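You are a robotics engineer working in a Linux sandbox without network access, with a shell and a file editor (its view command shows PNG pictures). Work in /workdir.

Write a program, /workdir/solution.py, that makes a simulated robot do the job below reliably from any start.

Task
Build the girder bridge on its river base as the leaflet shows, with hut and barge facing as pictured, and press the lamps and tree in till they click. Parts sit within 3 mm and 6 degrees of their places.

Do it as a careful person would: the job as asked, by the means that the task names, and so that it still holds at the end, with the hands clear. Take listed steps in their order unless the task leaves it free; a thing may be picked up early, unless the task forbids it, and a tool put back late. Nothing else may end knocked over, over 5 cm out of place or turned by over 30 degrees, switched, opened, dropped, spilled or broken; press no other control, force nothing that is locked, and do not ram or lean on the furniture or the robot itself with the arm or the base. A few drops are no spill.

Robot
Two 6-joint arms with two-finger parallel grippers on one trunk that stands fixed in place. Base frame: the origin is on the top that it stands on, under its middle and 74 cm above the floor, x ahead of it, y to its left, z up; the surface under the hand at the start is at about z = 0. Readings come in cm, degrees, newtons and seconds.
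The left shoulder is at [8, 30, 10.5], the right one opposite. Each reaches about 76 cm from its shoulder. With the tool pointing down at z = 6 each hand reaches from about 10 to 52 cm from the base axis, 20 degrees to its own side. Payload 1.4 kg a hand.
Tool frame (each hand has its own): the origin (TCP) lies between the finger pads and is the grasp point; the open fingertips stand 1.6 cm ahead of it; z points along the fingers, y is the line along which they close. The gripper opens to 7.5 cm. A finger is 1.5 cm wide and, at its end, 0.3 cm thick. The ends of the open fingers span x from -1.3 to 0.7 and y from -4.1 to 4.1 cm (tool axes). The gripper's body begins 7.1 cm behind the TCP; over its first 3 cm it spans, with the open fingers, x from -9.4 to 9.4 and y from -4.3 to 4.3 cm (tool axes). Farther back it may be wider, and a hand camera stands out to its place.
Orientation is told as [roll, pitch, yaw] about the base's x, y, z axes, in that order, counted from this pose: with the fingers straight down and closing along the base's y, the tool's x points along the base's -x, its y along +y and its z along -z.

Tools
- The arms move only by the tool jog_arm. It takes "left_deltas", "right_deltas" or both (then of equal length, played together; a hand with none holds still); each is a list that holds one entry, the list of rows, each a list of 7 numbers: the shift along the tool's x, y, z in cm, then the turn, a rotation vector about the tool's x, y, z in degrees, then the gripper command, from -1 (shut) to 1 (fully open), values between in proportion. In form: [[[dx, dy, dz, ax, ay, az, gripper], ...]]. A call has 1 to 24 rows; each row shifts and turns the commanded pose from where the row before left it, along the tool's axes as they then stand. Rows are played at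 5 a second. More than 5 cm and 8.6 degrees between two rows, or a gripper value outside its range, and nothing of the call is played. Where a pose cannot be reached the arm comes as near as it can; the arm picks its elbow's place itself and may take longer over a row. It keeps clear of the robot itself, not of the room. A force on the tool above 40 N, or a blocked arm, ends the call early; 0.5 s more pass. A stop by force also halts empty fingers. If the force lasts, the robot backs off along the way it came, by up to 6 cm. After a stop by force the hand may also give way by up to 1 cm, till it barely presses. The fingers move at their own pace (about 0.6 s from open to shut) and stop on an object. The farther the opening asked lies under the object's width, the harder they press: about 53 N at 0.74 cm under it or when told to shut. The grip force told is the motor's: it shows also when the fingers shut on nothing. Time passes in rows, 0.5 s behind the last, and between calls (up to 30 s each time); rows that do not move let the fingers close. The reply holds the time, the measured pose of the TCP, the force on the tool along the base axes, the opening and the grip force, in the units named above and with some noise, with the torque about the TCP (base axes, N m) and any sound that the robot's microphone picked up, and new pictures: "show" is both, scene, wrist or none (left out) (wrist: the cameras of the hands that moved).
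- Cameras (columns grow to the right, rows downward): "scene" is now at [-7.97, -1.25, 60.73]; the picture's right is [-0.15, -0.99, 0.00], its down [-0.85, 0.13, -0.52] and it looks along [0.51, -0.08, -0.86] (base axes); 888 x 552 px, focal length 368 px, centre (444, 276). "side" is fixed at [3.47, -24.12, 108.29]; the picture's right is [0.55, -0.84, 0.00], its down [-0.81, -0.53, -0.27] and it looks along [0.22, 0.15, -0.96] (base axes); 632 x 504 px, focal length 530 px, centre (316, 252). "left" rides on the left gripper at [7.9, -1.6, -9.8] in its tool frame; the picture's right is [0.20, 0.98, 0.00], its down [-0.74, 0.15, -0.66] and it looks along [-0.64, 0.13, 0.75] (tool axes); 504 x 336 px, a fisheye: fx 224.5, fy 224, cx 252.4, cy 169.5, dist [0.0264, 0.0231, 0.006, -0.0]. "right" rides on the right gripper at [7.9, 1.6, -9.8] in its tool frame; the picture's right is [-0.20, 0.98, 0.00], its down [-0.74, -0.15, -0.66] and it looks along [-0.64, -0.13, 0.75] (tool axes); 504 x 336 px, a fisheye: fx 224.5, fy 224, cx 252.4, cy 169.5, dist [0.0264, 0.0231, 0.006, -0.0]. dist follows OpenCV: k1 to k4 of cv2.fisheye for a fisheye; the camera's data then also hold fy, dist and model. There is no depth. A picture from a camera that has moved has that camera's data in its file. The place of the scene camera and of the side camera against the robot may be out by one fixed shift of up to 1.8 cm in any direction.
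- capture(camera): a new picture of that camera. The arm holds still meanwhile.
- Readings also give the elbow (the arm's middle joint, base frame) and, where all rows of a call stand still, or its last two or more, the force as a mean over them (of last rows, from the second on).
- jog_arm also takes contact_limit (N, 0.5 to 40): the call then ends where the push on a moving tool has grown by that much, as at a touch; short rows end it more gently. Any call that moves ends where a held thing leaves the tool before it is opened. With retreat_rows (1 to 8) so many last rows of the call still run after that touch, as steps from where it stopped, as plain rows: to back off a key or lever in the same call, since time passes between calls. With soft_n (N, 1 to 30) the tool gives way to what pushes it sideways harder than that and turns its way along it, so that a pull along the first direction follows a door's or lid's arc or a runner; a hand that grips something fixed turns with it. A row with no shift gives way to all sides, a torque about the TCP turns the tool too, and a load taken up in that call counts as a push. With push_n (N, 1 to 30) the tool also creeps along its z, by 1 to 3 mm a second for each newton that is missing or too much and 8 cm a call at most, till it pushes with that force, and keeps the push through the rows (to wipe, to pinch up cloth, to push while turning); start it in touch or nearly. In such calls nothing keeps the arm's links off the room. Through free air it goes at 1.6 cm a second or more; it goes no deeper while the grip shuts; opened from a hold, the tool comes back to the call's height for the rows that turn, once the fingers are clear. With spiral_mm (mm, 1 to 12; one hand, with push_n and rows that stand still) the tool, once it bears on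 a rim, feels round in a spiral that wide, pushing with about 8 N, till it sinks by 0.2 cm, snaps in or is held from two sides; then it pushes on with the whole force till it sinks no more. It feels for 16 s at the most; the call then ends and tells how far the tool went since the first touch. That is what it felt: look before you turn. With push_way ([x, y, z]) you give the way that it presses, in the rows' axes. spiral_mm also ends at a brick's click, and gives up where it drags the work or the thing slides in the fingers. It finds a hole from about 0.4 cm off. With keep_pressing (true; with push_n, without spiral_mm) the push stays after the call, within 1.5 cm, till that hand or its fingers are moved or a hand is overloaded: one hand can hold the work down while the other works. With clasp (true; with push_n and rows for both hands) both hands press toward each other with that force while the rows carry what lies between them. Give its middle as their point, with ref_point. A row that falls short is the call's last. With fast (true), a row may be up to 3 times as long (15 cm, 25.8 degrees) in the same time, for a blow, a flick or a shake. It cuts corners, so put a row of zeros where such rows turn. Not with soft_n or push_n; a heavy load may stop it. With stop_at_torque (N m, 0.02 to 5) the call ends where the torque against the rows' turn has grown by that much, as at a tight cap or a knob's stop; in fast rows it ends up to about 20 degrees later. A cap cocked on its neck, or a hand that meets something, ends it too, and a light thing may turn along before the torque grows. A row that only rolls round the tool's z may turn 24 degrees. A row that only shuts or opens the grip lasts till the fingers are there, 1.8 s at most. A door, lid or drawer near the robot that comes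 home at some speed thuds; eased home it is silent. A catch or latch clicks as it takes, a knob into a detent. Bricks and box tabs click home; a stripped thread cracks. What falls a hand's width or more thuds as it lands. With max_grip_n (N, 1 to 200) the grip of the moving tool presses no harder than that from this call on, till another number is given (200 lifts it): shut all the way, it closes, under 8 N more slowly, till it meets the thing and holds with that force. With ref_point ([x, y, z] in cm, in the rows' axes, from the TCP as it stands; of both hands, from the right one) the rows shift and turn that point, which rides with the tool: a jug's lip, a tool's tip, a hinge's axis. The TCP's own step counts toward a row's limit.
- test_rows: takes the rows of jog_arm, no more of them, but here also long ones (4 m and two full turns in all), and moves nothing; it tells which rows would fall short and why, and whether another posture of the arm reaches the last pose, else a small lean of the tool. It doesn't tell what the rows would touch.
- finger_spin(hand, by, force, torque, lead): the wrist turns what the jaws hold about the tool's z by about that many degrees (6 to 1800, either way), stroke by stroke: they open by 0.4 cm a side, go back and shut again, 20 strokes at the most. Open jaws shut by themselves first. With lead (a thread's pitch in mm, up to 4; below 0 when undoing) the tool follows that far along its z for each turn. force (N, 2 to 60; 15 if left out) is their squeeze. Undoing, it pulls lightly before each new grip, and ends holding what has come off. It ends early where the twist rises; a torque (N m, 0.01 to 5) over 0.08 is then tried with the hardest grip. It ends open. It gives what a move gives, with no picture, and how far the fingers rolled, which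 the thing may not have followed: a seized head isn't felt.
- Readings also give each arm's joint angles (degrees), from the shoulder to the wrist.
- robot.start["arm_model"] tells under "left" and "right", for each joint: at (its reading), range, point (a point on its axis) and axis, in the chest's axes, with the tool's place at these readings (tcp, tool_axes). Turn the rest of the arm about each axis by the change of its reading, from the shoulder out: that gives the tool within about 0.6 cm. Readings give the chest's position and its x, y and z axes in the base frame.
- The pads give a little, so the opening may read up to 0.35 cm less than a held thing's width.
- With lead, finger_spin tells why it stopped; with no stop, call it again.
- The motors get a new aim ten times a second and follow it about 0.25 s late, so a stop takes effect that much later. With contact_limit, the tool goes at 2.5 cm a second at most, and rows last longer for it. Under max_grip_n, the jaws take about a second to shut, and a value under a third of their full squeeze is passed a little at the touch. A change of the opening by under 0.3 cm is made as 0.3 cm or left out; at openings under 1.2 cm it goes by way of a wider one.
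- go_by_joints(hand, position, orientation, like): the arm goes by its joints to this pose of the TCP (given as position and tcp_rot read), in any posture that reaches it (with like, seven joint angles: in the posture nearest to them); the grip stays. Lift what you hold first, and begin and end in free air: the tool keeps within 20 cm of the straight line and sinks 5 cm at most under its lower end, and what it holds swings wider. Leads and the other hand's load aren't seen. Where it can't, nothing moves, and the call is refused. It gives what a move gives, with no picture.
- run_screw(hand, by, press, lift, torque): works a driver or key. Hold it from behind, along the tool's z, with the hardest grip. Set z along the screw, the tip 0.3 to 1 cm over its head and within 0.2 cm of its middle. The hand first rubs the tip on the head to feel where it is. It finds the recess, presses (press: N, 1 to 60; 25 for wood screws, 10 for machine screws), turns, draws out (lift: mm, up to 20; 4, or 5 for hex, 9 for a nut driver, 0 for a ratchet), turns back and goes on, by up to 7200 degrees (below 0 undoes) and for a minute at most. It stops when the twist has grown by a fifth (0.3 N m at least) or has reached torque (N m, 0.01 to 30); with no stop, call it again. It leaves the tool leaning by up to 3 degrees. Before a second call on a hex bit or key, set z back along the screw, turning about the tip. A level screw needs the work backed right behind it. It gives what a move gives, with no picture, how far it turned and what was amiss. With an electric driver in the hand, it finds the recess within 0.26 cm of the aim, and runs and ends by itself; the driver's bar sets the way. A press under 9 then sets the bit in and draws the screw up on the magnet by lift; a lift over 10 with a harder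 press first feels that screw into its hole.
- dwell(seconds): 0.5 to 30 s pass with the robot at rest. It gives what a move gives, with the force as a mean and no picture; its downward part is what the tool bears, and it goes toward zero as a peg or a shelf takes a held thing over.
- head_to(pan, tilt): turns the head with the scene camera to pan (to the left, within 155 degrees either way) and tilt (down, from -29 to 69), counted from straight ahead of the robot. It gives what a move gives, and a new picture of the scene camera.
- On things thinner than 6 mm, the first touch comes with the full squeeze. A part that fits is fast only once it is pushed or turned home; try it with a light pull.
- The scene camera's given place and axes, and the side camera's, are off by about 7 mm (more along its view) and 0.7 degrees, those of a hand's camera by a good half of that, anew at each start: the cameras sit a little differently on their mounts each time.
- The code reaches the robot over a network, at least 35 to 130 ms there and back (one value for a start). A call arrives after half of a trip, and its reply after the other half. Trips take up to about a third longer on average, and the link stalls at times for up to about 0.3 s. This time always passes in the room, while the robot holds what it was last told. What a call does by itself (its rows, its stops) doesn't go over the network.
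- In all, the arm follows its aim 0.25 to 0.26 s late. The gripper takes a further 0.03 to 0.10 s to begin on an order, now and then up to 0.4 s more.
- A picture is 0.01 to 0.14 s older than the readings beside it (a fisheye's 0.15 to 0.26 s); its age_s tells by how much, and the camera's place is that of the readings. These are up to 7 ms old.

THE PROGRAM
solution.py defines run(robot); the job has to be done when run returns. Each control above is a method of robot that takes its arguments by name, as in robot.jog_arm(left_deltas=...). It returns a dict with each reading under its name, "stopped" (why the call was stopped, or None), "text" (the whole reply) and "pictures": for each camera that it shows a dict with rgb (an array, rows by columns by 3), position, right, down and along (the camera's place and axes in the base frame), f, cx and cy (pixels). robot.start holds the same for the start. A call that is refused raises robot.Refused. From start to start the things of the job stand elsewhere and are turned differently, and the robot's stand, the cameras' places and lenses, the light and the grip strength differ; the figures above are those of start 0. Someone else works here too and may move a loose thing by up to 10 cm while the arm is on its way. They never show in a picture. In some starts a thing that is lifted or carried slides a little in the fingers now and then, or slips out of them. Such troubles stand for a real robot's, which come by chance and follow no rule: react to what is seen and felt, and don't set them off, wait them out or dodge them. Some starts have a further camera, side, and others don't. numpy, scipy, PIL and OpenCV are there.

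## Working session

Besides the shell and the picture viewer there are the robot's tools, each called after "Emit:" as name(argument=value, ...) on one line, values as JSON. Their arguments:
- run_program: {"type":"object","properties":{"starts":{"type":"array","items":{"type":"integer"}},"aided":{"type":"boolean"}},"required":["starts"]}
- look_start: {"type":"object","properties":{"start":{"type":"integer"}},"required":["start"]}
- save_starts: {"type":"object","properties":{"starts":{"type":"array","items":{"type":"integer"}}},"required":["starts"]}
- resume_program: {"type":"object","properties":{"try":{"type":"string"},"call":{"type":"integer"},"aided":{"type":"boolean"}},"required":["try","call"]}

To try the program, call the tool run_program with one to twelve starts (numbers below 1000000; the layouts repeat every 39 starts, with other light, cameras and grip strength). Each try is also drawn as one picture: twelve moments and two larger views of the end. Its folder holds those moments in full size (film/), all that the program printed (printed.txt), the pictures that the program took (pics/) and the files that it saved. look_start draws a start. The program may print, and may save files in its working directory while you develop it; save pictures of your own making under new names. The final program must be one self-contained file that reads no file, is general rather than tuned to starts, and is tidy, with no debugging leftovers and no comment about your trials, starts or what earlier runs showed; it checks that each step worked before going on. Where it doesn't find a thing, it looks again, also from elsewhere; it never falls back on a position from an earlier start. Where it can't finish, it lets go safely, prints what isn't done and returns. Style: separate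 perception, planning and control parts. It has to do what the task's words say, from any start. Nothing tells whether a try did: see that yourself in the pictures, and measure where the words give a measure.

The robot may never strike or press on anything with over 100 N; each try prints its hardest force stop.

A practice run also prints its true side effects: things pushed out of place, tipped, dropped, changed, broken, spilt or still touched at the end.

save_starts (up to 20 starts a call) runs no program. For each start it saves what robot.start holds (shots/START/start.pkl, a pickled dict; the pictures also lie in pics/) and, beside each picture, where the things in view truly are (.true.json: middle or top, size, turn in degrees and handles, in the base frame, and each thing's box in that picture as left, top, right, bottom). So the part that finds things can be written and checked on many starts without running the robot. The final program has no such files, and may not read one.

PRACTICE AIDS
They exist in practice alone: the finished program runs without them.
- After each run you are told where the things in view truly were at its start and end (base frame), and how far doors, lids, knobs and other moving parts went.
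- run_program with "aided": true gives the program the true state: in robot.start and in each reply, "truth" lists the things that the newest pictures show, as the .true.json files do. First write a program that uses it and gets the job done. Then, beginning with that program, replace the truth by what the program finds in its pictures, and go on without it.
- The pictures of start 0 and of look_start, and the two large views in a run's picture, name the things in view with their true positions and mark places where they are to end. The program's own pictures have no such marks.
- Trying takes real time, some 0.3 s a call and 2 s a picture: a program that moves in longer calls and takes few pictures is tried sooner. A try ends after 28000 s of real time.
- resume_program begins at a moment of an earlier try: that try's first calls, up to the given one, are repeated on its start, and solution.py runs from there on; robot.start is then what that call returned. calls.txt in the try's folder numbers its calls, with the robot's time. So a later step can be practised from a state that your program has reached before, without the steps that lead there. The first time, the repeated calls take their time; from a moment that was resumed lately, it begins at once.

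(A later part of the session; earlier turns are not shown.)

View /workdir/v/b.png

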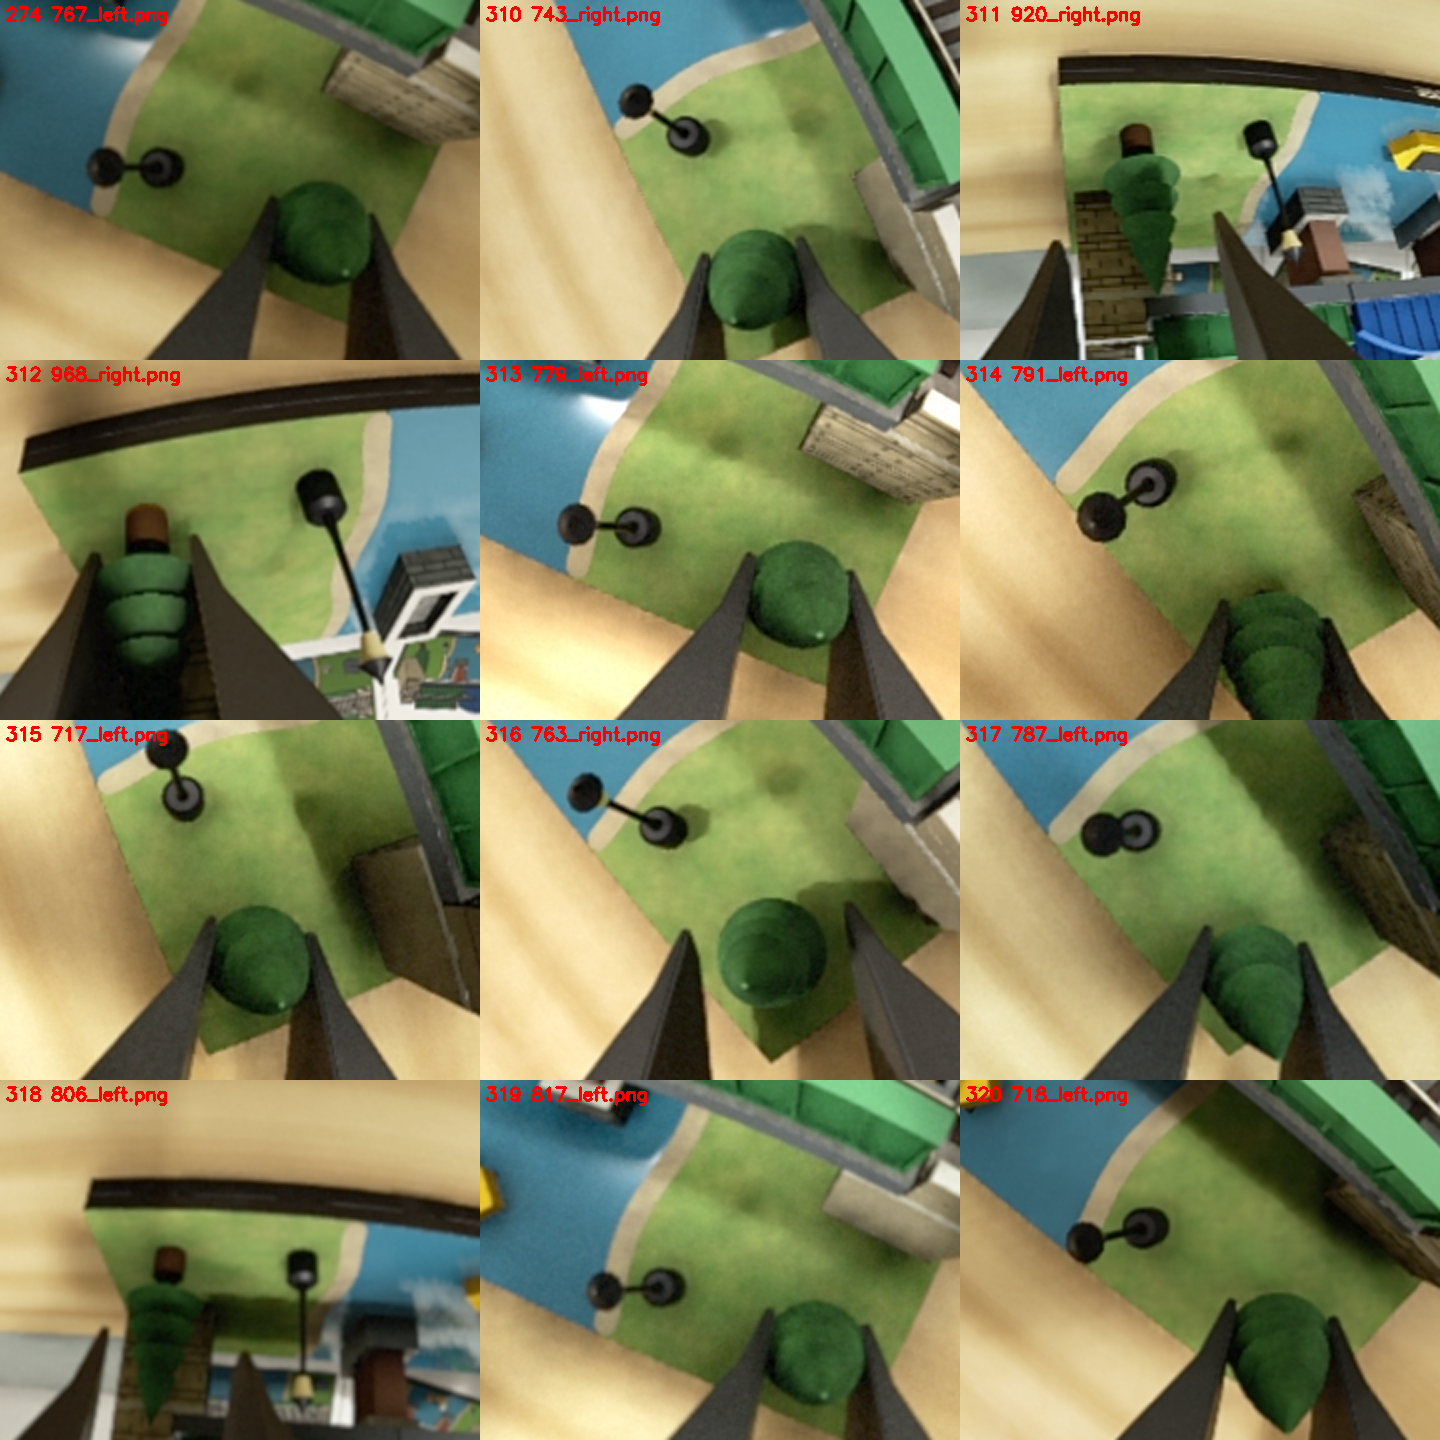

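```bash
cd /workdir; python - <<'E'
import cv2,glob,numpy as np
ims=[]
for d in sorted(glob.glob('/workdir/runs/022_start*')):
    im=cv2.imread(sorted(glob.glob(d+'/film/*'))[-1]);f=cv2.imread(d+'/film.png')[600:1000,:640].astype(int)
    m=(f[...,0]>200)&(f[...,2]>200)&(f[...,1]<80);ys,xs=np.nonzero(m)
    c=(float(np.median(xs)),float(np.median(ys))+8) if len(xs) else (320.,200.)
    im=cv2.resize(cv2.getRectSubPix(im,(190,144),c),None,fx=2.6,fy=2.6,interpolation=cv2.INTER_CUBIC)
    im=(255*(im/255)**0.7).astype(np.uint8)
    cv2.putText(im,d[-3:],(5,20),0,0.7,(0,0,255),2);ims.append(im)
cv2.imwrite('/workdir/v/c.png',np.vstack([np.hstack(ims[i:i+3]) for i in range(0,12,3)]))
E
md5sum solution.py runs/022_start320/solution.py; grep -n -i "start [0-9]\|trial\|debug\|todo\|earlier run\|truth" solution.py; grep -n "print(" solution.py; head -30 solution.py
```

```text
b2b49024cc32b801576cb831403dfc1b  solution.py
b2b49024cc32b801576cb831403dfc1b  runs/022_start320/solution.py
394:            trials = shift(*middle) @ tips[-1 if on_level_ground else 0:] @ frame(tipped[:3, :3])
395:            x, y, z = apply(trials, points).T
397:            tipped = trials[rises.argmin()]
2660:                print(f"{seat.name}: {setback}")
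2779:                print(f"withdrawing: {setback}")
2787:        print(f"Stopped: {setback}")
2790:    print("Not done: " + ", ".join(undone) if undone else "The bridge is built.")
"""Builds the girder bridge kit with two arms.

The file has five parts: geometry, the description of kit and robot, perception, planning and control.
Lengths are in cm and angles in radians. Poses are 4x4 matrices in the kit's frame, except for "told" poses,
which are the robot's own readings in its base frame.
"""
import functools
import itertools
import math
import os
import re

os.environ.setdefault("OPENBLAS_NUM_THREADS", "1")

import cv2
import numpy as np
from scipy.sparse import csr_array
from scipy.sparse.csgraph import dijkstra
from scipy.spatial import ConvexHull

cv2.setNumThreads(1)
RANDOM = np.random.default_rng(0)
DEG = math.pi / 180
UP = np.array([0.0, 0.0, 1.0])
HANDS = ("left", "right")


# ======================================================================================================
# Geometry
# ======================================================================================================
```

View /workdir/v/c.png

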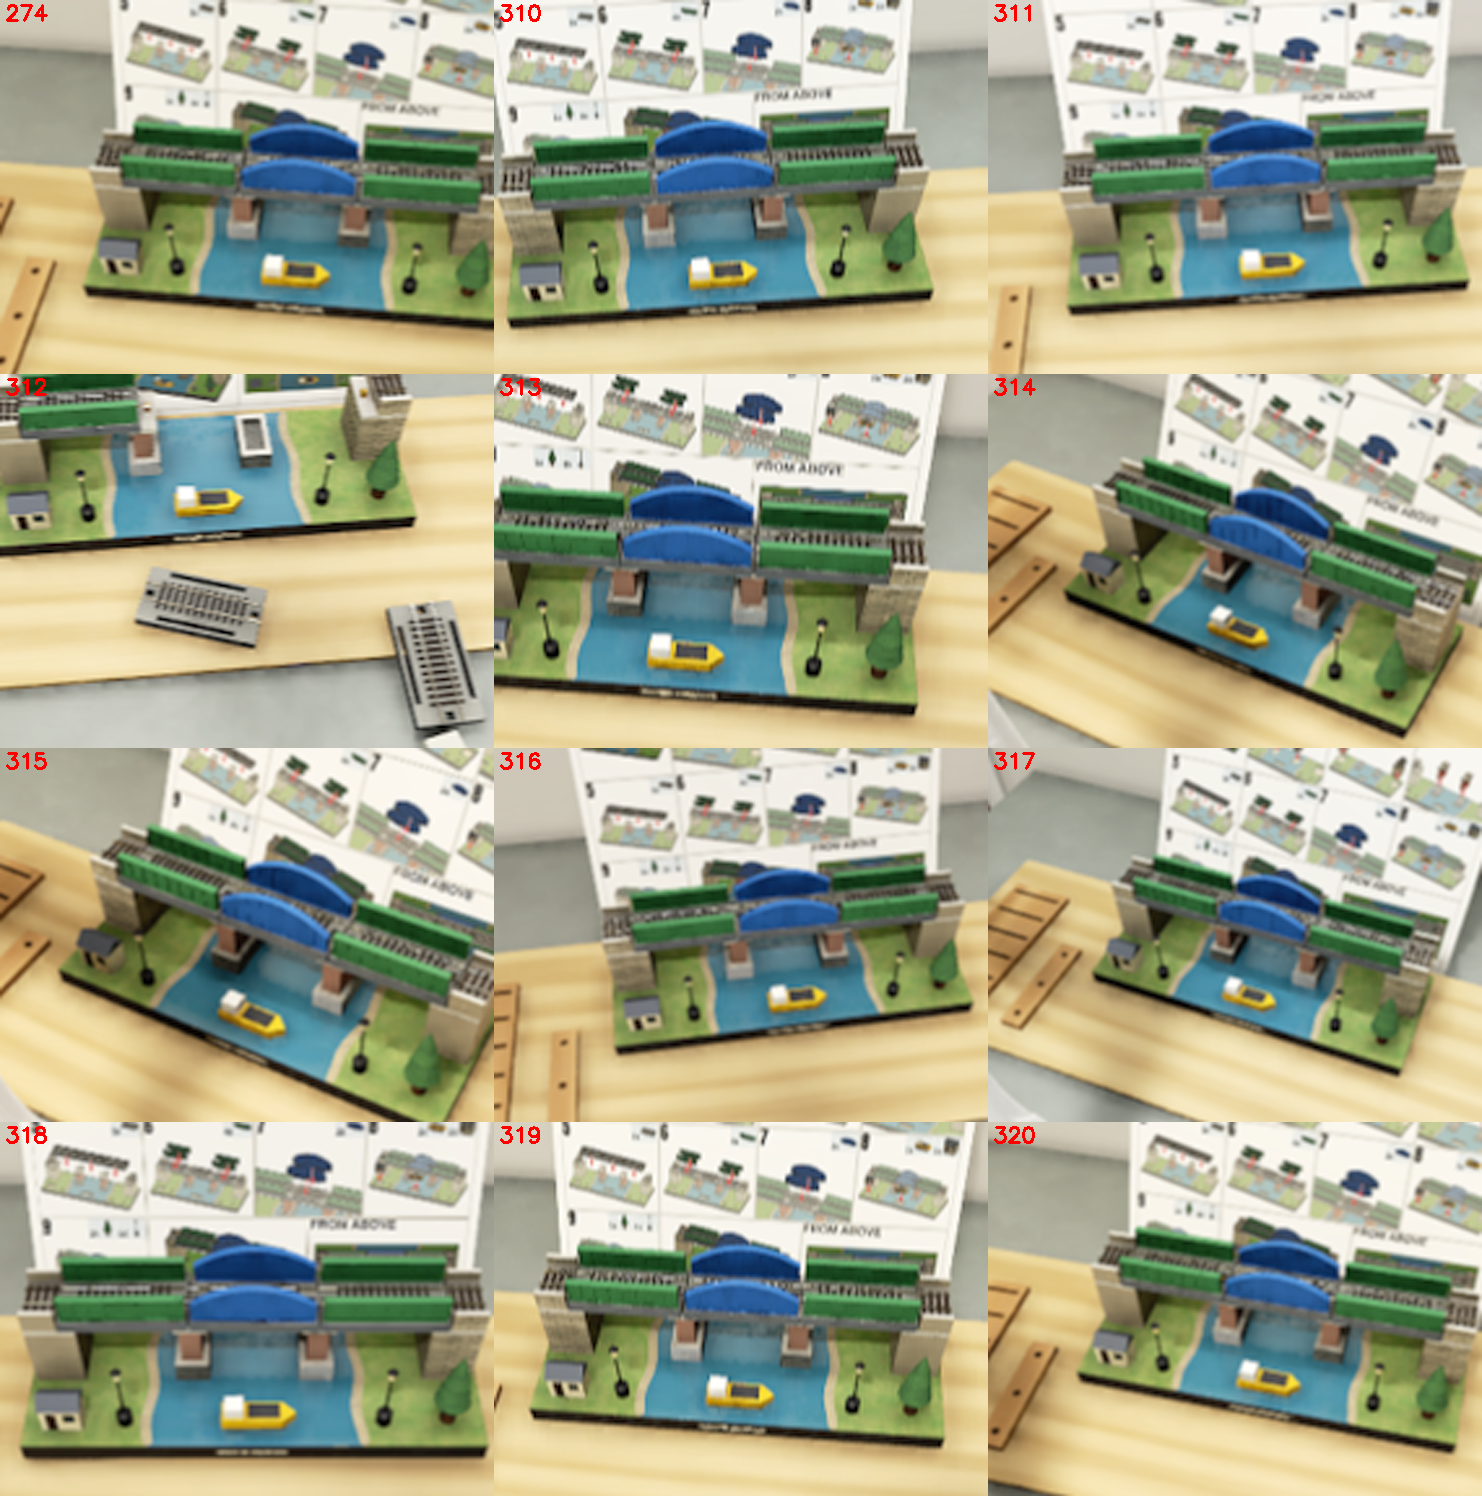

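```bash
cd /workdir; ls -d runs/*_start31[0-9] runs/*_start320 runs/*_start274; cmp solution.py runs/022_start311/solution.py && echo same
```

```text
runs/021_start274
runs/022_start274
runs/022_start310
runs/022_start311
runs/022_start312
runs/022_start313
runs/022_start314
runs/022_start315
runs/022_start316
runs/022_start317
runs/022_start318
runs/022_start319
runs/022_start320
same
```

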